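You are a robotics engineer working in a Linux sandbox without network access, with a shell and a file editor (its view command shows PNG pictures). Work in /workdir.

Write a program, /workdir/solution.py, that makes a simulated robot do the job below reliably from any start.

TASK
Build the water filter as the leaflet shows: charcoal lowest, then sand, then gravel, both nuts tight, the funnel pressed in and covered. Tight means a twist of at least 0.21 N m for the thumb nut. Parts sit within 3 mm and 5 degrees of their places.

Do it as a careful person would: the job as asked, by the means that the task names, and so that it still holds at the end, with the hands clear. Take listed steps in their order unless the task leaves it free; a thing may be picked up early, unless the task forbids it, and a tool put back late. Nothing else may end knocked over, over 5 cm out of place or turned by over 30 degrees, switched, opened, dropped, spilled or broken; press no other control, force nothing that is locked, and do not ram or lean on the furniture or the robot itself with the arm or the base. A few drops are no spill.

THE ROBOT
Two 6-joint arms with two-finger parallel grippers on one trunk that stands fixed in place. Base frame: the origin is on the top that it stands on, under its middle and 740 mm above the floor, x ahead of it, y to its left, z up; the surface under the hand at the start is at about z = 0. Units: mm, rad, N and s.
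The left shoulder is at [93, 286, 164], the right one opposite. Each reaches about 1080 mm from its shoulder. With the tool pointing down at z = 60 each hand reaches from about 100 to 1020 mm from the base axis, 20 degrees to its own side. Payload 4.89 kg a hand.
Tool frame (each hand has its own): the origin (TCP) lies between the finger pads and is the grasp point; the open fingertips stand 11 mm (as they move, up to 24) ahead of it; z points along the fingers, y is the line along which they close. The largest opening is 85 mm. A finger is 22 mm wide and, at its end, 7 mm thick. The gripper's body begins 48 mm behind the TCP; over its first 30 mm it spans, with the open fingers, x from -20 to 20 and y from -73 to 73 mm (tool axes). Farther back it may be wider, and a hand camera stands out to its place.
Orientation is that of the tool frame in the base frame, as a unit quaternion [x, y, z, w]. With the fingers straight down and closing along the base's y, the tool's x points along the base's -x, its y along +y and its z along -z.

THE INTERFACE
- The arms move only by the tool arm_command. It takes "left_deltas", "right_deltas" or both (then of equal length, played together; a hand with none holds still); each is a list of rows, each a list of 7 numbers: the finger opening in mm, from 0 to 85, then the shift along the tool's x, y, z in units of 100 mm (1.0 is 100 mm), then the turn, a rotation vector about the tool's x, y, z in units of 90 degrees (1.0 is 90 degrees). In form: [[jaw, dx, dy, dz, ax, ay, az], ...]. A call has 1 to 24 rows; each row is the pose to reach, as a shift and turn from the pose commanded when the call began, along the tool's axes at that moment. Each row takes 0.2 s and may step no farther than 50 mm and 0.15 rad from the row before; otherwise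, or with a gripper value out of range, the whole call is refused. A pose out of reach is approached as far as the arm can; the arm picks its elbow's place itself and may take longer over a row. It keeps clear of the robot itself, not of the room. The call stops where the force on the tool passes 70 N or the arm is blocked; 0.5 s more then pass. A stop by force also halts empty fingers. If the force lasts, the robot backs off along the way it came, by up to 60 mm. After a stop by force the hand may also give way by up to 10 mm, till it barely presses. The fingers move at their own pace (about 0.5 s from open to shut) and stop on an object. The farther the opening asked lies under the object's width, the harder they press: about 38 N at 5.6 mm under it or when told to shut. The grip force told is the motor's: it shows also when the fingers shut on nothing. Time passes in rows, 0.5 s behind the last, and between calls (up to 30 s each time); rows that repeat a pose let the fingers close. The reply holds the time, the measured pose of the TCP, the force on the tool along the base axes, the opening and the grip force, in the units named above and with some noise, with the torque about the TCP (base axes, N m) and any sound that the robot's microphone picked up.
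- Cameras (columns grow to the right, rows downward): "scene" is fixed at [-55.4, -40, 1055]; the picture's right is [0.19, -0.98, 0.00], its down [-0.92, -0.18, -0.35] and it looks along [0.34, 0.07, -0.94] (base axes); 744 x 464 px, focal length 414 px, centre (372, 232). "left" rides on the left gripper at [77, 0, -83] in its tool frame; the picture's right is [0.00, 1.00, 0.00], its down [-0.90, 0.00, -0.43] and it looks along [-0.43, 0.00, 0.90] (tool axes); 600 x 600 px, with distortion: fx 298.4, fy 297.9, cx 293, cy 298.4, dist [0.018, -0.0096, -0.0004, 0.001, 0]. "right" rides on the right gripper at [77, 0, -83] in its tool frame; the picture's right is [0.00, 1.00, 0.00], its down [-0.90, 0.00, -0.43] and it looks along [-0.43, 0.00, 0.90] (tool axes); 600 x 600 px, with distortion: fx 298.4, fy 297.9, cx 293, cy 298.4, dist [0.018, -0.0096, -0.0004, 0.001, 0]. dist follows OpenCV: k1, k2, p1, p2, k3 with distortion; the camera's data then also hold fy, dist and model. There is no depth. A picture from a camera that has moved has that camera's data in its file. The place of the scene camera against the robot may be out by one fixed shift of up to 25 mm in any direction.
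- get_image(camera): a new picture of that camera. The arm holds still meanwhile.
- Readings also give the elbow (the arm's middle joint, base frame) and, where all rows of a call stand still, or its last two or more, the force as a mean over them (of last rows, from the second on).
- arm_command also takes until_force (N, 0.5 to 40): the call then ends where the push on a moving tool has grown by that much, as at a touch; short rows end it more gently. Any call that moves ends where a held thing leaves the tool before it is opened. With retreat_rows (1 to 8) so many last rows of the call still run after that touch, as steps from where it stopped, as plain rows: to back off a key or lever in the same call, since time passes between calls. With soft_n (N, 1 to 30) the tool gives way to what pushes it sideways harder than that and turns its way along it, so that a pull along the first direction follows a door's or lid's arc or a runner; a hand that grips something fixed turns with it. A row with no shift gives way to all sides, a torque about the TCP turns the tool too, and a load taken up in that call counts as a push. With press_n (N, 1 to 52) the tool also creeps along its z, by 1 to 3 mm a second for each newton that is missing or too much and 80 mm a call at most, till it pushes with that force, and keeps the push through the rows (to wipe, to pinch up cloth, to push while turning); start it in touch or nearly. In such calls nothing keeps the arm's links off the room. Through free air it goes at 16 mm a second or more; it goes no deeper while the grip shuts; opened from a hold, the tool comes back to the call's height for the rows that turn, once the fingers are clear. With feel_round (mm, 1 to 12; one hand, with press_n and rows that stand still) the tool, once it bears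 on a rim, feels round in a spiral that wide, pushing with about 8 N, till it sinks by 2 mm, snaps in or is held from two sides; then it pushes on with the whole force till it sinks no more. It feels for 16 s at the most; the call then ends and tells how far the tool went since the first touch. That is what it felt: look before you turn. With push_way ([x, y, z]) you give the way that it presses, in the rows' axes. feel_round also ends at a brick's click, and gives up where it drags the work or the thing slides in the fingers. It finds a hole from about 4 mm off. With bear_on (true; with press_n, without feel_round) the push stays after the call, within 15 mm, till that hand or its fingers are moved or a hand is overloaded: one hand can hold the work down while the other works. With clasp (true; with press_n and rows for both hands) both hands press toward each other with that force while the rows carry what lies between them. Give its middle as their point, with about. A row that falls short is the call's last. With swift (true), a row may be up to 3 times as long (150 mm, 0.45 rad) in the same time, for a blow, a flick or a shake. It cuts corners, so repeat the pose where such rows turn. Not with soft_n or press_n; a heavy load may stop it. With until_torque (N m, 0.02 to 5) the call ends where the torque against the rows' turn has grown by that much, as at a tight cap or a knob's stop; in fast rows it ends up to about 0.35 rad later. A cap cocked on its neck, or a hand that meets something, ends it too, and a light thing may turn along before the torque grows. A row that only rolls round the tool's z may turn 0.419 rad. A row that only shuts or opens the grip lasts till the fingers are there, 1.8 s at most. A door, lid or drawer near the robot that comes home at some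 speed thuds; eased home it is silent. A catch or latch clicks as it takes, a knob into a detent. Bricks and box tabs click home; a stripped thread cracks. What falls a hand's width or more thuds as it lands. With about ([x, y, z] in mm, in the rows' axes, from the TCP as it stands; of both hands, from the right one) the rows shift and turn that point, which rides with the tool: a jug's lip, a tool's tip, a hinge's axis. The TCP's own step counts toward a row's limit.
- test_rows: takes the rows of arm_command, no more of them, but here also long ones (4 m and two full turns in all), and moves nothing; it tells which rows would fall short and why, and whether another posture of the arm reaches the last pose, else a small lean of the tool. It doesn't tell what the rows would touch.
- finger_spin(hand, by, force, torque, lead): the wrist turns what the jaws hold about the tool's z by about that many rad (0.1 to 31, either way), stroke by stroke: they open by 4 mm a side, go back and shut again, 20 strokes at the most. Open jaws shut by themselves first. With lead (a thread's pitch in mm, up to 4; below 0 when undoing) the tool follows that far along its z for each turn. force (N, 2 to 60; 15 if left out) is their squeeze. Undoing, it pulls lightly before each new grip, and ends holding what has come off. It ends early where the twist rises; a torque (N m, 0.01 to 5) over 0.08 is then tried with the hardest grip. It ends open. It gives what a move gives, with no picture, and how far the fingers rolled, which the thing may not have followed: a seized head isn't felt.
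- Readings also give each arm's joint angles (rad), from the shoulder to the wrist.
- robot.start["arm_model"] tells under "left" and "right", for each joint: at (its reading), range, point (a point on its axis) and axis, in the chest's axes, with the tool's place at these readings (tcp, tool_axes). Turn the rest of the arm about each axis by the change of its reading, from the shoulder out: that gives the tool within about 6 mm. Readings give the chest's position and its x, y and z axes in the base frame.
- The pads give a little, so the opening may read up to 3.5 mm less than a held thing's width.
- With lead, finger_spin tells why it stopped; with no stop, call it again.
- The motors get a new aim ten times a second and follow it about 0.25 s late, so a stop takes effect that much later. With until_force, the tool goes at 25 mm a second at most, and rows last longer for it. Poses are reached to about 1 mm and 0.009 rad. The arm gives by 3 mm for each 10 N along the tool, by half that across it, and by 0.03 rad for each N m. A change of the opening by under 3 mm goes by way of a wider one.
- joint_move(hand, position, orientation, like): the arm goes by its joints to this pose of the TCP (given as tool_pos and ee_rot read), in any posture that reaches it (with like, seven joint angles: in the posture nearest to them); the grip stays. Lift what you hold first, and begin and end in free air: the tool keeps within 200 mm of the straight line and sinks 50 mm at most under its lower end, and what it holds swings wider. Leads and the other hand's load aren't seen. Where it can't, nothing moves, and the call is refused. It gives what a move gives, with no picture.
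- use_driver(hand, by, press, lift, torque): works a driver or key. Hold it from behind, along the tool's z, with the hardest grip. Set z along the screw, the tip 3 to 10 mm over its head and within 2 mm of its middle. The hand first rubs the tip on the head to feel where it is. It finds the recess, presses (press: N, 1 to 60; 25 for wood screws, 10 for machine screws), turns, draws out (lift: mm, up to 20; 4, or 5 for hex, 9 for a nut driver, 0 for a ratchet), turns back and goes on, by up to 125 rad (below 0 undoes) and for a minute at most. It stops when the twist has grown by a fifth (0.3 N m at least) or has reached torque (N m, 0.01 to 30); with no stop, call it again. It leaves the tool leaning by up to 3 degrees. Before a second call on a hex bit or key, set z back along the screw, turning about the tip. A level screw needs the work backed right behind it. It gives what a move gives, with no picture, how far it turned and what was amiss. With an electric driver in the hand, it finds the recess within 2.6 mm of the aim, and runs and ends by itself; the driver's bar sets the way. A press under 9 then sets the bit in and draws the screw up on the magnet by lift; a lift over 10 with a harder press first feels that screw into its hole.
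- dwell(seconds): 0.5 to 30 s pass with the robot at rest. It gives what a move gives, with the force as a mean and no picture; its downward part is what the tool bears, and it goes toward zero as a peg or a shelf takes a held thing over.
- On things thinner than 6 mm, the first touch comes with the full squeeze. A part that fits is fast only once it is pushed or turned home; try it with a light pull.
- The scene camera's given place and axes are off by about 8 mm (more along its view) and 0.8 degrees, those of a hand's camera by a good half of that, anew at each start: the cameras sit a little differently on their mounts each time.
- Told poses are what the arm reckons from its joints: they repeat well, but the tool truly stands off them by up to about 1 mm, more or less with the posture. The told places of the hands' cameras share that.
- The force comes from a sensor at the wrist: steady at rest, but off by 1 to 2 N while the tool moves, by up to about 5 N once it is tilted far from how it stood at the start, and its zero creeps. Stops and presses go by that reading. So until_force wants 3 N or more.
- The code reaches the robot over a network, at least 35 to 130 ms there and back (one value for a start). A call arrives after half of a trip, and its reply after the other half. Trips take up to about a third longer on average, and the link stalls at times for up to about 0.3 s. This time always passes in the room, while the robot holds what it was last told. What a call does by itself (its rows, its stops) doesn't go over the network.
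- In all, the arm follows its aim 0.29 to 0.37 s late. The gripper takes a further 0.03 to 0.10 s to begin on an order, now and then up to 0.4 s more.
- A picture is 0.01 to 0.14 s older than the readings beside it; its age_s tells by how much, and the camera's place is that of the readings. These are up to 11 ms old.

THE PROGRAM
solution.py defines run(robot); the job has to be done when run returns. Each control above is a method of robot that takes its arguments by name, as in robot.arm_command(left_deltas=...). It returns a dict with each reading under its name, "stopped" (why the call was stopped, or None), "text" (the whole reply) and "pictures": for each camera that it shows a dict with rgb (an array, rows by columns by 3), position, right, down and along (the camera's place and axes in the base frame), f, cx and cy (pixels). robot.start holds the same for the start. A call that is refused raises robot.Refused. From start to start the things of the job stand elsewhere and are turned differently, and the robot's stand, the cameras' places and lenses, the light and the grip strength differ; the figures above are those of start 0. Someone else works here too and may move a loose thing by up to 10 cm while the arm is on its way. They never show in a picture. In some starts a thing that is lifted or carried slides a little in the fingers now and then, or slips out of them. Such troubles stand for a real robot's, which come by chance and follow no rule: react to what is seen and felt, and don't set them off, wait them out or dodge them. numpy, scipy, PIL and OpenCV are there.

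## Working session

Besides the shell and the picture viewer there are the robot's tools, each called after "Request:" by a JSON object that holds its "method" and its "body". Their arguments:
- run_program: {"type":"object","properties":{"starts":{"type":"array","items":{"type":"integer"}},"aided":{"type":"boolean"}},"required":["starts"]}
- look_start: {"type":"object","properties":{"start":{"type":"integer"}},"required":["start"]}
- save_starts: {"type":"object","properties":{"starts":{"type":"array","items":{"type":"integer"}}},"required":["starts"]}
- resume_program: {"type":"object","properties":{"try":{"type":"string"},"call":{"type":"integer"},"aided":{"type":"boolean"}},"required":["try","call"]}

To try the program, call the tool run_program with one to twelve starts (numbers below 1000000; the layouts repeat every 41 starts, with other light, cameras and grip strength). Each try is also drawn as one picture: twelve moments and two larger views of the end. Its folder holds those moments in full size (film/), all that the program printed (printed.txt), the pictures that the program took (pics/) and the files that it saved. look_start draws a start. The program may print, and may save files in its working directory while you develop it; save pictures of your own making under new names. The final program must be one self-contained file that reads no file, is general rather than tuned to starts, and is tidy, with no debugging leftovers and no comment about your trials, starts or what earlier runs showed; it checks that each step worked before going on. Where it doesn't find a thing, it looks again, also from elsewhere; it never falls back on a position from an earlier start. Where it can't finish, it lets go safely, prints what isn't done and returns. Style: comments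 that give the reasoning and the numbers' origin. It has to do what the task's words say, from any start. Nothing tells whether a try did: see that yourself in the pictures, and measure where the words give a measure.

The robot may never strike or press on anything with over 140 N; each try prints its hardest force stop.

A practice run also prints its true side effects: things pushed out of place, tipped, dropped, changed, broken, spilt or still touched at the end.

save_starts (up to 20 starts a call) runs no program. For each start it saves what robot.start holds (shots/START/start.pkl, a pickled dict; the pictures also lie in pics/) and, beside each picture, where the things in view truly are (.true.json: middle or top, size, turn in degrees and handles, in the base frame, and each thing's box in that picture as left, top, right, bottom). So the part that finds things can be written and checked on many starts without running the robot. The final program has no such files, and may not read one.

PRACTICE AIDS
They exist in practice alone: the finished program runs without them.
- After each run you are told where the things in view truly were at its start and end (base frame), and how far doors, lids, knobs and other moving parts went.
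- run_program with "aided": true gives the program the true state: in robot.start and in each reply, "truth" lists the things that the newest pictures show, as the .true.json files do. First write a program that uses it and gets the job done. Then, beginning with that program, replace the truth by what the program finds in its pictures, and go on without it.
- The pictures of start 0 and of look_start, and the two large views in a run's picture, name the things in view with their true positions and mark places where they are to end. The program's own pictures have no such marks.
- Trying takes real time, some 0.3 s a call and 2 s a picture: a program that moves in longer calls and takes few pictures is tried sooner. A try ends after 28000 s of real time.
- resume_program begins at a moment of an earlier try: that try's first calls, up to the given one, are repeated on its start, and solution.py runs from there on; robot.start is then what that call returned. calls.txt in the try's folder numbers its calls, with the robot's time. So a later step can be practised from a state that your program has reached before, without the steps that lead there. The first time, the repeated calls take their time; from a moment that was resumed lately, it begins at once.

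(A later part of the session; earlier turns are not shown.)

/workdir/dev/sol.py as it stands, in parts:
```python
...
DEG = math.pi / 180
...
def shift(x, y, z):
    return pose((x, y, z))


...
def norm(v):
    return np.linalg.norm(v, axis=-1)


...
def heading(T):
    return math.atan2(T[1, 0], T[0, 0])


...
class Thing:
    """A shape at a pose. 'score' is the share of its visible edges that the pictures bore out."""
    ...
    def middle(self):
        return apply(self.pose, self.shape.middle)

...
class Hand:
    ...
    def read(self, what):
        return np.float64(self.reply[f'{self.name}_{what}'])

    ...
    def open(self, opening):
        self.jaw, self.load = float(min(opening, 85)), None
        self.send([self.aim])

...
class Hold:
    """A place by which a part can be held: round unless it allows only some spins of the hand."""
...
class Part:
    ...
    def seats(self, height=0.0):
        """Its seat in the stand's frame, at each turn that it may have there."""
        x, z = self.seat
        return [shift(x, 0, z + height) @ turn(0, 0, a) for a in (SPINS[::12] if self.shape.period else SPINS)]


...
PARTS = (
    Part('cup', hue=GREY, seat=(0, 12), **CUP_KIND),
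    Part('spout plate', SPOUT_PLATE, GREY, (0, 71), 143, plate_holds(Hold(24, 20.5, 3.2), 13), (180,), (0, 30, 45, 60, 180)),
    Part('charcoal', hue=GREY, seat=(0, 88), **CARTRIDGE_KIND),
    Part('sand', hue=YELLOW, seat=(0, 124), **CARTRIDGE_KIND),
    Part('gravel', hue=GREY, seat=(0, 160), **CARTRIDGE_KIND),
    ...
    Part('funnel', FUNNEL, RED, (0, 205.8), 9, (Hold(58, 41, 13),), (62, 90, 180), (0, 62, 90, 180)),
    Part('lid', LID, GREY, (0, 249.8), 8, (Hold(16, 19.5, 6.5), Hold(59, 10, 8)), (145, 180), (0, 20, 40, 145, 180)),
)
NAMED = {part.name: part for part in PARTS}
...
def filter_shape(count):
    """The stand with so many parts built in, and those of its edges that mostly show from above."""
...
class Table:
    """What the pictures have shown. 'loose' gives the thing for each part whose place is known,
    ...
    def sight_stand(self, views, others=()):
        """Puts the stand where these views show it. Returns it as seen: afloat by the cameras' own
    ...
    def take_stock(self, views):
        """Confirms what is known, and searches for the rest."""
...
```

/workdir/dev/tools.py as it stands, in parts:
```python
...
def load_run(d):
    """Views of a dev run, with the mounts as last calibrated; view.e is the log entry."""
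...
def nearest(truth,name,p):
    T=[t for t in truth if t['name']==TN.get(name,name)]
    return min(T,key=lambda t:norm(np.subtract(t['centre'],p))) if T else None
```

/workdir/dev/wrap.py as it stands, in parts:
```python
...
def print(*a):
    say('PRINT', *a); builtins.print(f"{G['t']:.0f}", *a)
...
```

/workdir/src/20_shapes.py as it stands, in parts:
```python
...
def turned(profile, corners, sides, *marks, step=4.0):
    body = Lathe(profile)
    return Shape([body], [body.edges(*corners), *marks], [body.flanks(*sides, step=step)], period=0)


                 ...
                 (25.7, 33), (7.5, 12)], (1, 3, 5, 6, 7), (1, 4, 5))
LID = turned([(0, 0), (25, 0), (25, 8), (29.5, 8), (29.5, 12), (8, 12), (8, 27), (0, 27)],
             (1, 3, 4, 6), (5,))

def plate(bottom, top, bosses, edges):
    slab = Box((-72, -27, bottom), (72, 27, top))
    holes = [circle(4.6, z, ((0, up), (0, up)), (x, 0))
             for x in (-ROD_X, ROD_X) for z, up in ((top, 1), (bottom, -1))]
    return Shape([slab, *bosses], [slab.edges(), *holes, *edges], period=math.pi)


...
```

View /workdir/view/show.png

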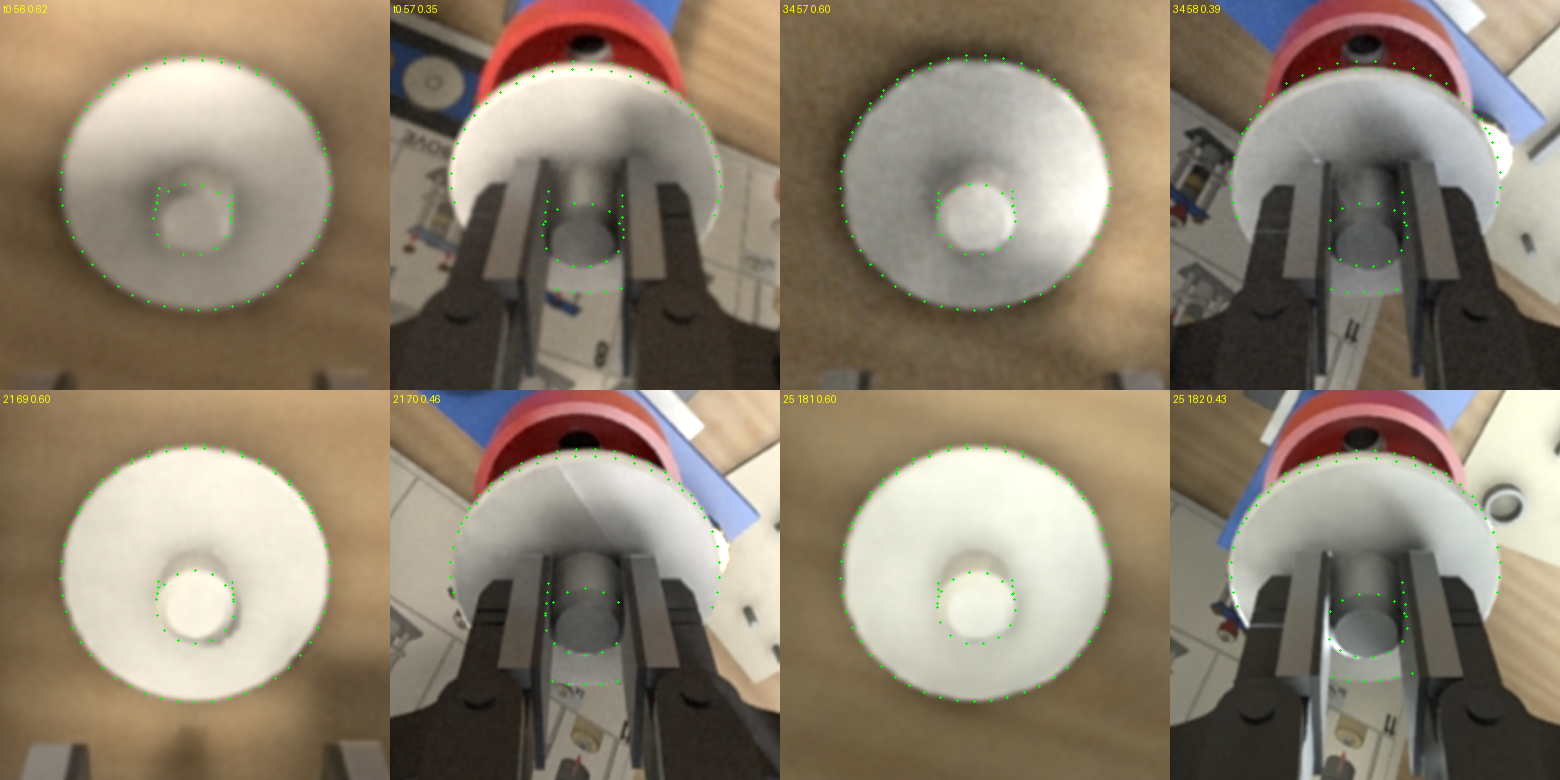

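```bash
cd /workdir; cat > dev/ed.py <<'E'
def sub(f,a,b,n=1):
    f='/workdir/src/'+f; s=open(f).read(); assert s.count(a)>=1,(f,a); assert n==0 or s.count(a)==n,(f,a,s.count(a)); open(f,'w').write(s.replace(a,b))
def between(f,a,b,new):
    f='/workdir/src/'+f; s=open(f).read(); i=s.index(a); j=s.index(b,i); open(f,'w').write(s[:i]+new+s[j:])
G,SH,VI,RO,HA,RM,JO='10_geom.py','20_shapes.py','30_vision.py','40_robot.py','45_hand.py','50_room.py','60_job.py'
E
cd dev; python3 - <<'E'
from ed import *
between(SH,"LID = turned","\n\n\ndef plate","""LID = turned([(0, 0), (25, 0), (25, 7.3), (29.5, 7.3), (29.5, 10.7), (7.7, 10.7), (7.7, 27), (0, 27)],
             (1, 3, 4, 6), (5,))""")
sub(RM,"(0, 249.8), 8, (Hold(16, 19.5, 6.5), Hold(59, 10, 8))","(0, 250.5), 7.5, (Hold(16, 19, 7.5), Hold(59, 9, 8))")
E
./build.sh; cat > t20.py <<'E'
from tools import *
np.set_printoptions(precision=1,suppress=True,linewidth=200)
for run,t in (('014_start7',1206.9),('014_start25',598.8)):
    log,V=load_run(run); i=[k for k,e in enumerate(log) if abs(e['t']-t)<0.2][0]; e=log[i]; part=NAMED[e['tag'].split(':')[1]]
    tb=Table(); tb.seated=[NAMED[n] for n in e['seated']]; tb.stand=Thing(filter_shape(len(tb.seated)),e['stand']); t0=time.time()
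    s=tb.sight_stand([V[i]],[Thing(part.shape,e['stand']@part.seats()[0])]); T=nearest(e['truth'],'stand',s.middle)
    print(run,s.score,s.middle,heading(s.pose)/DEG,T['centre'],T['yaw'],time.time()-t0)
    tb.stand=Thing(tb.stand.shape,shift(60,50,0)@e['stand']); t0=time.time()
    for S in ([V[i]],[V[k] for k in range(i+1,i+13)]):
        try: s=tb.sight_stand(S); print('  moved',len(S),s.score,s.middle,heading(s.pose)/DEG,time.time()-t0)
        except Setback as x: print('  ',x)
        tb.stand=Thing(tb.stand.shape,shift(60,50,0)@e['stand'])
E
python3 t20.py
cat > t9.py <<'E'
"""t9.py run [max]: offline surveys on logged pictures; prints the candidates for lost parts"""
from tools import *
import sol
np.set_printoptions(precision=1,suppress=True,linewidth=200)
run=sys.argv[1]
def report(tb,T,only=None):
    out=[]
    for p,f in tb.loose.items():
        if only and p.name not in only: continue
        t=nearest(T,p.name,f.middle); e=f.middle-t['centre'] if t else np.ones(3)*999
        bad=norm(e)>3.5 or abs(f.tilt/DEG-t['tilt'])>4
        out.append(f"{p.name.replace('first ','').replace('second ','')} {f.score:.2f}"+(f" !{f.middle} err{e} tilt {f.tilt/DEG:.0f}/{t and t['tilt']}" if bad else f" t{t['tilt']:.0f}"))
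    print(run,'; '.join(out))
log,V=load_run(run); S=[V[i] for i in range(12)]; T=[t for v in S for t in v.e['truth']]
for v in S: v.lens.mount=v.lens.told
firsts=[i for i in range(12,len(log)) if log[i]['tag'].startswith('survey') and not log[i-1]['tag'].startswith('survey')][:int(sys.argv[2]) if sys.argv[2:] else 99]
t0=time.time(); tb=Table(); tb.take_stock(S); FIRST=dict(tb.loose); report(tb,T); print('   n',len(tb.loose),'cpu',round(time.time()-t0))
_search=sol.search
def search(*a,**k):
    r=_search(*a,**k)
    if r: print('      cands',[(round(float(t.score),2),t.middle.round().tolist(),round(t.tilt/DEG)) for t in r[:3]])
    return r
sol.search=search
for i in firsts:
    S=[V[k] for k in range(i,i+12)]; e=S[0].e; T=[t for v in S for t in v.e['truth']]
    tb.seated=[NAMED[n] for n in e['seated']]; tb.stand=Thing(filter_shape(len(tb.seated)),e['stand'])
    tb.loose={NAMED[n]:Thing(NAMED[n].shape,P) for n,P in e['loose'].items()}
    miss=[p.name for p in PARTS if p not in tb.seated and p not in tb.loose]
    tb.taken_from={NAMED[n]:P for n,P in e['taken'].items()}
    t0=time.time(); tb.take_stock(S); print('  resurvey',i,miss,'cpu',round(time.time()-t0),'n',len(tb.loose)+len(tb.seated)); report(tb,T,miss)
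E
(python3 t9.py 014_start23 2; python3 t9.py 014_start3 2) > /tmp/a.txt & (python3 t9.py 014_start35 5; python3 t9.py 014_start25 3) > /tmp/b.txt; wait; cut -c1-220 /tmp/a.txt /tmp/b.txt
```

```text
014_start7 0.6736147577692205 [ 349.4 -148.7  111.7] 96.83600546355257 [351.0, -149.0, 111.0] -83.0 0.8695590496063232
  moved 1 0.6560023558532355 [ 349.4 -148.7  111.7] 96.83959061385205 3.820044755935669
   the stand is not to be seen
014_start25 0.5707952840133357 [322.5 -28.2 111.7] 5.071857294034576 [322.0, -27.0, 111.0] -175.0 0.7341220378875732
  moved 1 0.5370803823602265 [322.5 -28.2 111.7] 5.083552380651785 3.363872528076172
  moved 12 0.6261249580336503 [321.7 -28.2 111. ] 5.361151787166929 25.69067645072937
014_start23 sand 0.70 t0; top plate 0.76 t0; funnel 0.71 t0; nut 0.66 t0; nut 0.38 ![ 156.6 -357.    11.5] err[ 1.6 -2.   3.5] tilt 0/0; charcoal 0.59 t0; gravel 0.60 t0; spout plate 0.77 t4; sleeve 0.60 t0; sleeve 0.57 
   n 12 cpu 66
      cands [(0.14, [340.0, 60.0, 64.0], 0), (0.13, [334.0, 14.0, 54.0], 0), (0.11, [189.0, 209.0, 54.0], 0)]
      cands [(0.35, [271.0, 296.0, 12.0], 92), (0.32, [332.0, 20.0, 17.0], 82), (0.31, [302.0, 223.0, 12.0], 88)]
      cands [(0.56, [212.0, -53.0, 142.0], 0), (0.13, [230.0, -79.0, 145.0], 0), (0.07, [236.0, -87.0, 77.0], 0)]
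  resurvey 40 [] cpu 22 n 12
014_start23 top plate 0.72 t0; funnel 0.70 t0; nut 0.66 t0; nut 0.37 ![ 157.5 -356.4   12.5] err[ 2.5 -1.4  4.5] tilt 0/0; lid 0.50 t0; sleeve 0.46 t0
      cands [(0.14, [334.0, -107.0, 54.0], 0), (0.13, [335.0, -171.0, 66.0], 0), (0.13, [333.0, -124.0, 54.0], 0)]
      cands [(0.42, [339.0, -127.0, 18.0], 99), (0.38, [271.0, 296.0, 12.0], 92), (0.32, [302.0, 222.0, 12.0], 88)]
      cands [(0.56, [212.0, -54.0, 143.0], 0), (0.14, [228.0, -76.0, 142.0], 0), (0.12, [244.0, -97.0, 144.0], 0)]
      cands [(0.41, [218.0, -142.0, 22.0], 95)]
  resurvey 53 ['second sleeve'] cpu 20 n 12
014_start23 sleeve 0.46 t0
014_start3 sand 0.61 t0; top plate 0.81 t6; funnel 0.74 t0; nut 0.75 t0; nut 0.69 t0; charcoal 0.75 t0; gravel 0.69 t0; spout plate 0.79 t7; sleeve 0.61 t0; sleeve 0.59 t0; lid 0.74 t0; cup 0.67 t0
   n 12 cpu 56
      cands [(0.84, [508.0, -297.0, 12.0], 0), (0.24, [335.0, -630.0, 13.0], 6)]
      cands [(0.78, [509.0, -298.0, 12.0], 180), (0.35, [319.0, -644.0, 18.0], 170), (0.21, [558.0, -302.0, 29.0], 161)]
  resurvey 19 ['spout plate'] cpu 20 n 12
014_start3 spout plate 0.84 t0
      cands [(0.35, [320.0, -606.0, 54.0], 0), (0.34, [323.0, -633.0, 54.0], 0), (0.24, [268.0, -339.0, 54.0], 0)]
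      cands [(0.5, [298.0, -95.0, 13.0], 87), (0.43, [292.0, -695.0, 17.0], 91), (0.34, [203.0, 257.0, 14.0], 95)]
  resurvey 51 [] cpu 10 n 12
014_start3 top plate 0.80 t6; funnel 0.73 t0; nut 0.74 t0; nut 0.69 ![ 309.  -233.9   11.6] err[0.  0.1 3.6] tilt 0/0; sleeve 0.58 t0; lid 0.74 t0; sleeve 0.50 ![298.3 -95.2  12.8] err[-2.7 -1.2  3.8] tilt 87/90
014_start35 sand 0.58 t0; top plate 0.76 t0; funnel 0.77 t0; nut 0.73 t0; nut 0.66 t0; charcoal 0.79 t0; gravel 0.68 t0; spout plate 0.77 t0; sleeve 0.60 t0; sleeve 0.60 t0; lid 0.67 t0; cup 0.57 t0
   n 12 cpu 58
      cands [(0.21, [238.0, -107.0, 31.0], 0), (0.19, [368.0, -651.0, 32.0], 0), (0.15, [332.0, -687.0, 35.0], 0)]
      cands [(0.37, [237.0, -103.0, 27.0], 91), (0.3, [334.0, -724.0, 29.0], 85)]
      cands [(0.25, [333.0, -677.0, 34.0], 180), (0.24, [370.0, -687.0, 26.0], 180), (0.23, [238.0, -108.0, 26.0], 180)]
      cands [(0.23, [335.0, -98.0, 121.0], 0), (0.22, [342.0, -4.0, 36.0], 0), (0.18, [328.0, -84.0, 124.0], 0)]
      cands [(0.31, [325.0, -105.0, 112.0], 96), (0.29, [334.0, -36.0, 41.0], 90), (0.25, [337.0, -79.0, 111.0], 84)]
      cands [(0.31, [333.0, -36.0, 42.0], 180), (0.21, [344.0, 8.0, 42.0], 180), (0.18, [331.0, -71.0, 113.0], 180)]
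  resurvey 13 ['cup'] cpu 19 n 12
014_start35 cup 0.37 ![ 237.  -102.5   27.3] err[ 1.  -7.5  0.3] tilt 91/90
      cands [(0.21, [238.0, -107.0, 33.0], 0), (0.17, [232.0, -90.0, 26.0], 0), (0.11, [359.0, -693.0, 26.0], 0)]
      cands [(0.46, [235.0, -95.0, 27.0], 90)]
      cands [(0.24, [238.0, -109.0, 26.0], 180), (0.2, [334.0, -678.0, 34.0], 180), (0.19, [233.0, -92.0, 30.0], 180)]
      cands [(0.2, [335.0, -101.0, 121.0], 0), (0.17, [328.0, -84.0, 119.0], 0)]
      cands [(0.35, [328.0, -25.0, 36.0], 86), (0.32, [325.0, -105.0, 112.0], 96), (0.27, [330.0, -48.0, 41.0], 88)]
      cands [(0.29, [333.0, -36.0, 42.0], 180), (0.23, [335.0, -77.0, 110.0], 180), (0.22, [344.0, 6.0, 40.0], 180)]
  resurvey 26 ['cup'] cpu 23 n 12
014_start35 cup 0.46 t90
      cands [(0.5, [429.0, 78.0, 26.0], 0), (0.21, [332.0, -721.0, 34.0], 0), (0.17, [369.0, -634.0, 33.0], 0)]
      cands [(0.25, [429.0, 78.0, 27.0], 90)]
      cands [(0.59, [429.0, 79.0, 26.0], 180), (0.17, [367.0, -655.0, 30.0], 180), (0.14, [376.0, -680.0, 29.0], 180)]
  resurvey 41 ['cup'] cpu 15 n 12
014_start35 cup 0.59 t180
      cands [(0.2, [430.0, 67.0, 26.0], 0), (0.16, [332.0, -689.0, 33.0], 0), (0.13, [334.0, -650.0, 26.0], 0)]
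      cands [(0.54, [430.0, 67.0, 27.0], 90), (0.38, [333.0, -740.0, 28.0], 88)]
      cands [(0.25, [430.0, 66.0, 26.0], 180), (0.11, [366.0, -741.0, 26.0], 180)]
  resurvey 54 ['cup'] cpu 16 n 12
014_start35 cup 0.54 t90
      cands [(0.48, [430.0, 70.0, 26.0], 0), (0.21, [370.0, -688.0, 26.0], 0), (0.11, [-21.0, -0.0, 26.0], 0)]
      cands [(0.38, [334.0, -740.0, 28.0], 88), (0.21, [427.0, 65.0, 28.0], 89)]
      cands [(0.56, [430.0, 70.0, 26.0], 180), (0.12, [280.0, -486.0, 30.0], 180), (0.11, [278.0, -446.0, 31.0], 180)]
  resurvey 68 ['cup'] cpu 15 n 12
014_start35 cup 0.56 t180
014_start25 sand 0.74 t0; top plate 0.75 t0; funnel 0.72 t0; nut 0.66 t0; nut 0.61 t0; charcoal 0.77 t0; gravel 0.63 t0; spout plate 0.74 t0; sleeve 0.60 t0; sleeve 0.60 t0; lid 0.72 t0; cup 0.70 t0
   n 12 cpu 57
      cands [(0.17, [322.0, -717.0, 33.0], 0), (0.17, [370.0, -722.0, 26.0], 0), (0.13, [279.0, -550.0, 31.0], 0)]
      cands [(0.36, [326.0, -724.0, 30.0], 82), (0.18, [-88.0, 539.0, 29.0], 94), (0.13, [371.0, -719.0, 31.0], 100)]
      cands [(0.17, [323.0, -705.0, 26.0], 180), (0.17, [-87.0, 537.0, 32.0], 180), (0.14, [280.0, -550.0, 30.0], 180)]
  resurvey 14 ['cup'] cpu 10 n 12
014_start25 cup 0.76 t0
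      cands [(0.53, [516.0, -301.0, 21.0], 0)]
      cands [(0.17, [516.0, -296.0, 26.0], 89)]
      cands [(0.31, [515.0, -300.0, 21.0], 180)]
  resurvey 36 ['sand'] cpu 8 n 12
014_start25 sand 0.74 t0
      cands [(0.18, [-14.0, 35.0, 58.0], 0), (0.17, [317.0, -512.0, 54.0], 0), (0.15, [317.0, -677.0, 54.0], 0)]
      cands [(0.27, [319.0, 255.0, 12.0], 88), (0.24, [344.0, -739.0, 11.0], 89)]
  resurvey 60 ['first sleeve'] cpu 8 n 12
014_start25 sleeve 0.48 t0
```

```bash
cd /workdir; ls; ls dev; wc -l src/*; cat dev/mk.sh dev/build.sh
```

```text
dev
pics
runs
shots
solution.py
src
src_014
src_v1
start0
view
base.py
build.sh
cam.py
data.py
dims.py
ed.py
exp1.py
exp2.py
exp3.py
exp4.py
exp5.py
fake.py
hough.py
kin.py
lg.sh
mk.sh
sheet.py
show.py
smoke.py
sol.py
t1.py
t10.py
t11.py
t12.py
t13.py
t14.py
t15.py
t16.py
t17.py
t18.py
t19.py
t2.py
t20.py
t3.py
t4.py
t5.py
t6.py
t7.py
t8.py
t9.py
tools.py
truth.py
v.py
wrap.py
   91 src/10_geom.py
  227 src/20_shapes.py
  410 src/30_vision.py
   95 src/40_robot.py
  147 src/45_hand.py
  270 src/50_room.py
  535 src/60_job.py
 1775 total
#!/bin/bash
# dev build: solution + wrapper (+ optional extra file)
cd /workdir; dev/build.sh; cat dev/sol.py dev/wrap.py $1 > solution.py; python3 -m pyflakes dev/sol.py 2>/dev/null; python3 -c "import ast;ast.parse(open('solution.py').read())"
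#!/bin/bash
cd /workdir; cat src/*.py > dev/sol.py
```

```bash
cd /workdir; cat src/10_geom.py src/20_shapes.py
```

```text
import copy
import itertools
import math
from dataclasses import dataclass
from functools import cached_property, lru_cache

import cv2
import numpy as np
from scipy import ndimage
from scipy.optimize import least_squares
from scipy.spatial.transform import Rotation

# ---------------------------------------------------------------------------------------------
# Poses are 4 x 4 matrices; lengths are in mm and angles in rad.
# ---------------------------------------------------------------------------------------------

UP = np.array([0.0, 0.0, 1.0])
DEG = math.pi / 180


def pose(position=(0, 0, 0), rotation=None):
    T = np.eye(4)
    T[:3, 3] = position
    if rotation is not None:
        T[:3, :3] = rotation
    return T


def shift(x, y, z):
    return pose((x, y, z))


def turn(x, y, z):
    """The pose that turns by the rotation vector (x, y, z)."""
    return pose(rotation=cv2.Rodrigues(np.array([x, y, z], float))[0])


def inverse(T):
    return pose(-T[:3, :3].T @ T[:3, 3], T[:3, :3].T)


def apply(T, points):
    return np.asarray(points) @ T[:3, :3].T + T[:3, 3]


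def rotvec(T):
    return Rotation.from_matrix(T[:3, :3]).as_rotvec()


def twist(v):
    """The pose for a shift v[:3] and a rotation vector v[3:]."""
    return shift(*v[:3]) @ turn(*v[3:])


def twists(vectors):
    poses = np.tile(np.eye(4), (len(vectors), 1, 1))
    poses[:, :3, 3], poses[:, :3, :3] = vectors[:, :3], Rotation.from_rotvec(vectors[:, 3:]).as_matrix()
    return poses


def norm(v):
    return np.linalg.norm(v, axis=-1)


def unit(v):
    return v / np.maximum(norm(v), 1e-9)[..., None]


def angle_between(a, b):
    return math.acos(np.clip(unit(np.asarray(a)) @ unit(np.asarray(b)), -1, 1))


def heading(T):
    return math.atan2(T[1, 0], T[0, 0])


def wrap(angle, period=2 * math.pi):
    return (angle + period / 2) % period - period / 2


def swing(a, b):
    """The smallest turn that takes direction a to direction b."""
    axis = np.cross(a, b)
    return turn(*unit(axis) * angle_between(a, b))


def downward(x, y, z, yaw=0.0, lean=0.0):
    """A tool that points down; its camera looks toward yaw, and lean tips the fingers that way."""
    return shift(x, y, z) @ turn(0, 0, yaw) @ turn(0, math.pi - lean, 0)


# ---------------------------------------------------------------------------------------------
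# Solids. Each gives a signed distance (for hiding and collisions), points on its skin, and the
# edges that a camera sees as rows of (point, tangent, normal of one face, normal of the other).
# ---------------------------------------------------------------------------------------------

def spaced(a, b, step):
    n = max(1, round(float(norm(np.subtract(b, a))) / step))
    return np.linspace(a, b, 2 * n + 1)[1::2]


def circle(radius, z, normals=((0, 1), (0, 1)), at=(0, 0)):
    """A circular edge; the faces' normals are given as (radial, axial)."""
    a = np.linspace(0, 2 * math.pi, max(14, round(radius * 1.6)), endpoint=False)
    out = np.stack([np.cos(a), np.sin(a), 0 * a], 1)
    faces = [out * radial + UP * axial for radial, axial in normals]
    return np.stack([out * radius + (*at, z), np.cross(UP, out), *faces], 1)


class Box:
    def __init__(self, low, high, frame=np.eye(4), step=5.0):
        self.half = (np.array(high, float) - low) / 2
        self.frame = frame @ pose(self.half + low)
        self.back = inverse(self.frame)
        self.step = step

    def distance(self, points):
        q = np.abs(apply(self.back, points)) - self.half
        return norm(np.maximum(q, 0)) + np.minimum(q.max(-1), 0)

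    def skin(self):
        axes = [np.linspace(-h, h, math.ceil(2 * h / self.step) + 1) for h in self.half]
        grid = np.stack(np.meshgrid(*axes), -1).reshape(-1, 3)
        return apply(self.frame, grid[(np.abs(grid) > self.half - 1e-6).any(1)])

    def edges(self, faces=(1, -1)):
        """The rims of the top (1) and bottom (-1) faces."""
        rows = []
        for up, (i, j), side in itertools.product(faces, ((0, 1), (1, 0)), (1, -1)):
            along, out = np.eye(3)[i], np.eye(3)[j] * side
            middle = (out + UP * up) * self.half
            for p in spaced(middle - along * self.half, middle + along * self.half, self.step):
                rows.append([p, along, out, UP * up])
        rows = np.array(rows) @ self.frame[:3, :3].T
        rows[:, 0] += self.frame[:3, 3]
        return rows


class Lathe:
    """A turned solid. The profile runs (radius, z) outward along the foot and back over the top."""
    GRAIN = 0.25

    def __init__(self, profile, at=(0, 0)):
        self.profile = np.array(profile, float)
        self.at = np.array([*at, 0.0])
        run = unit(np.roll(self.profile, -1, 0) - self.profile)
        self.normals = np.stack([run[:, 1], -run[:, 0]], 1)
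        self.low = np.array([0, self.profile[:, 1].min() - 3])
        self.high = self.profile.max(0) + 3
        solid = np.zeros(((self.high - self.low) / self.GRAIN + 2).astype(int)[::-1], np.uint8)
        cv2.fillPoly(solid, [np.round((self.profile - self.low) / self.GRAIN).astype(np.int32)], 1)
        outside, inside = (ndimage.distance_transform_edt(m) for m in (1 - solid, solid))
        self.table = self.GRAIN * (outside - np.maximum(inside - 1, 0))

    def distance(self, points):
        p = points - self.at
        q = np.stack([np.hypot(p[..., 0], p[..., 1]), p[..., 2]], -1)
        near = np.clip(q, self.low, self.high)
        cell = np.round((near - self.low) / self.GRAIN).astype(int)
        return self.table[cell[..., 1], cell[..., 0]] + norm(q - near)

    def skin(self):
        rings = [p for a, b in zip(self.profile, np.roll(self.profile, -1, 0))
                 for p in (a, *spaced(a, b, 6.0)) if p[0] > 2]
        return np.concatenate([circle(r, z)[:, 0] for r, z in rings]) + self.at

    def edges(self, *corners):
        """The circles at these corners of the profile."""
        return np.concatenate([circle(*self.profile[i], self.normals[[i - 1, i]], self.at[:2])
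                               for i in corners])

    def flanks(self, *sides, step=4.0):
        """Rows of (x, y, radius, z, radial normal, axial normal) along these sides of the profile."""
        return np.array([[*self.at[:2], *p, *self.normals[i]] for i in sides
                         for p in spaced(self.profile[i], self.profile[i + 1], step)])


class Shifted:
    def __init__(self, solid, offset):
        self.solid, self.offset = solid, offset

    def distance(self, points):
        return self.solid.distance(points - self.offset)

    def skin(self):
        return self.solid.skin() + self.offset


class Shape:
    """Solids with the edges and round flanks by which a camera knows them. period is the turn
    about z after which it looks the same, 0 for a round thing."""

    def __init__(self, solids, edges=(), flanks=(), period=2 * math.pi):
        self.solids, self.period = solids, period
        self.edges = np.concatenate([np.zeros((0, 4, 3)), *edges]).astype(np.float32)
        self.flanks = np.concatenate([np.zeros((0, 6)), *flanks]).astype(np.float32)
        self.skin = np.concatenate([s.skin() for s in solids])
        self.middle = (self.skin.min(0) + self.skin.max(0)) / 2
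        self.reach = float(norm(self.skin - self.middle).max())
        # Twelve points well inside the outline of the first solid, at which its hue is read.
        body = solids[0].skin()
        body = body[np.random.default_rng(1).choice(len(body), 6, replace=False)] - body.mean(0)
        self.core = (solids[0].skin().mean(0) + 0.75 * np.vstack([body, -body])).astype(np.float32)

    def distance(self, points):
        return np.min([s.distance(points) for s in self.solids], 0)

    def outline(self, eyes, stride=1):
        """Points, tangents and whether they face the eye, each (eyes, points), in the shape's frame."""
        eyes = eyes.astype(np.float32)
        p, t, first, second = self.edges[::stride].transpose(1, 0, 2)
        facing = np.maximum(eyes @ first.T - (p * first).sum(1), eyes @ second.T - (p * second).sum(1))
        points = [np.broadcast_to(p, (len(eyes), *p.shape))]
        tangents = [np.broadcast_to(t, points[0].shape)]
        seen = [facing > 0]
        if len(self.flanks):
            x, y, r, z, radial, axial = self.flanks[::stride].T
            dx, dy = eyes[:, :1] - x, eyes[:, 1:2] - y
            away = np.hypot(dx, dy) + 1e-6
            # On a flank's outline the line of sight grazes the surface.
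            cos = (r - axial / radial * (eyes[:, 2:] - z)) / away
            sin = np.sqrt(np.maximum(1 - cos * cos, 0))
            for s in (sin, -sin):
                ux, uy = (dx * cos - dy * s) / away, (dy * cos + dx * s) / away
                points.append(np.stack([x + r * ux, y + r * uy, z + 0 * ux], -1))
                tangents.append(np.stack([-axial * ux, -axial * uy, radial + 0 * ux], -1))
                seen.append(np.abs(cos) < 0.9)
        return tuple(np.concatenate(v, 1) for v in (points, tangents, seen))

    def hides(self, points, eye):
        """Which of the points lie behind this shape; all in the shape's frame."""
        way = unit(eye - points)
        middle = ((self.middle - points) * way).sum(1)
        near = (norm(points + way * middle[:, None] - self.middle) < self.reach) & (middle > -self.reach)
        hidden = np.zeros(len(points), bool)
        if near.any():
            steps = np.arange(-self.reach, self.reach, 2.5) + middle[near, None]
            steps = np.clip(steps, 1.5, norm(eye - points[near])[:, None] - 30)
            probes = points[near, None] + way[near, None] * steps[..., None]
            hidden[near] = (self.distance(probes) < -0.3).any(1)
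        return hidden


def turned(profile, corners, sides, *marks, step=4.0):
    body = Lathe(profile)
    return Shape([body], [body.edges(*corners), *marks], [body.flanks(*sides, step=step)], period=0)


# The parts' measures, taken from close pictures and the jaws' readings. A part's frame has its
# origin in the middle of its foot and z along its axis; a plate's x runs along its length.
ROD_X, ROD_TOP = 56.0, 223.0
CUP = turned([(0, 0), (27, 0), (27, 52), (24.5, 52), (24.5, 3), (0, 3)], (1, 2, 3), (1,))
CARTRIDGE = turned([(0, 8), (12.5, 8), (12.5, 0), (26, 0), (26, 36), (12, 36), (12, 42), (0, 43)],
                   (2, 3, 4, 6), (3,), circle(6.8, 43.3))
# A sleeve's flanks mirror the table, so they count for less than its ends.
SLEEVE = turned([(4.4, 0), (9.9, 0), (9.9, 108.3), (4.4, 108.3)], (0, 1, 2, 3), (1,), step=12.0)
NUT = turned([(4.1, 0), (8, 0), (8, 5), (15, 5), (15, 15), (4.1, 15)], (0, 1, 3, 4, 5), (3,))
FUNNEL = turned([(7.5, 0), (12, 0), (12, 9), (15.5, 9), (15.5, 12), (29, 32), (29, 52), (25.7, 52),
                 (25.7, 33), (7.5, 12)], (1, 3, 5, 6, 7), (1, 4, 5))
LID = turned([(0, 0), (25, 0), (25, 7.3), (29.5, 7.3), (29.5, 10.7), (7.7, 10.7), (7.7, 27), (0, 27)],
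             (1, 3, 4, 6), (5,))


def plate(bottom, top, bosses, edges):
    slab = Box((-72, -27, bottom), (72, 27, top))
    holes = [circle(4.6, z, ((0, up), (0, up)), (x, 0))
             for x in (-ROD_X, ROD_X) for z, up in ((top, 1), (bottom, -1))]
    return Shape([slab, *bosses], [slab.edges(), *holes, *edges], period=math.pi)


NIPPLE = Lathe([(0, 0), (10, 0), (10, 9), (11.5, 17), (11.5, 22.5), (0, 24)])
COLLAR = Lathe([(12.8, 0), (16, 0), (16, 18.3), (12.8, 18.3)])
SPOUT_PLATE = plate(9, 17, [NIPPLE],
                    [NIPPLE.edges(1, 4), circle(6.8, 24.3), circle(6, 0, ((0, -1), (0, -1)))])
TOP_PLATE = plate(0, 8, [COLLAR], [COLLAR.edges(0, 2, 3)])

SOLE = Box((-80, -50, 0), (80, 50, 12))
RING = Lathe([(28.2, 12), (31.8, 12), (31.8, 18), (28.2, 18)])
RODS = [Lathe([(0, 12), (9, 12), (9, 80), (3.9, 80), (3.9, 220), (3, ROD_TOP), (0, ROD_TOP)], (x, 0))
        for x in (-ROD_X, ROD_X)]
STAND = Shape([SOLE, RING, *RODS],
              [SOLE.edges(), RING.edges(2, 3), *(r.edges(2, 5) for r in RODS)],
              [r.flanks(1, 3) for r in RODS], period=math.pi)


def tip_reach(opening):
    """How far the fingertips stand ahead of the TCP: they swing on 57.5 mm links, from 11 to 24."""
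    return 11 - 43.6 + math.sqrt(57.5 ** 2 - (opening / 2 - 5) ** 2)


def bar(a, b, thickness, width):
    """A link of the gripper between two (y, z) points."""
    length = math.dist(a, b)
    frame = shift(0, *a) @ turn(math.atan2(b[1] - a[1], b[0] - a[0]), 0, 0)
    return Box((-width / 2, 0, -thickness / 2), (width / 2, length, thickness / 2), frame, 12.0)


WRIST = Lathe([(0, -190), (39, -190), (39, -95), (0, -95)])
HOUSING = [WRIST, Box((-20, -40, -100), (20, 40, -48), step=12.0),
           Box((-57, -16, -120), (-33, 16, -77), step=12.0),
           Box((63, -14, -114), (93, 14, -77), step=12.0),
           Box((0, -10, -6), (34, 10, 6), shift(36, 0, -120) @ turn(0, -25 * DEG, 0), 12.0)]


@lru_cache(None)
def gripper(opening):
    """The hand in its tool frame, from the robot's description and pictures by the other hand."""
    y, z = opening / 2, tip_reach(opening)
    knee = (57 + 10 * (opening / 85) ** 2, -67 - 14 * opening / 85)
    solids = list(HOUSING)
    for s in (1, -1):
        solids += [bar((s * (y + 4.5), z - 12), (s * (y + 4.5), z), 9, 22),
                   bar((s * (y + 7.5), z - 42), (s * (y + 7.5), z - 12), 15, 22),
                   bar((s * (y + 9), z - 39), (s * 13, -74), 12, 39),
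                   bar((s * (y + 24), z - 40), (s * knee[0], knee[1]), 13, 29)]
    return Shape(solids)
```

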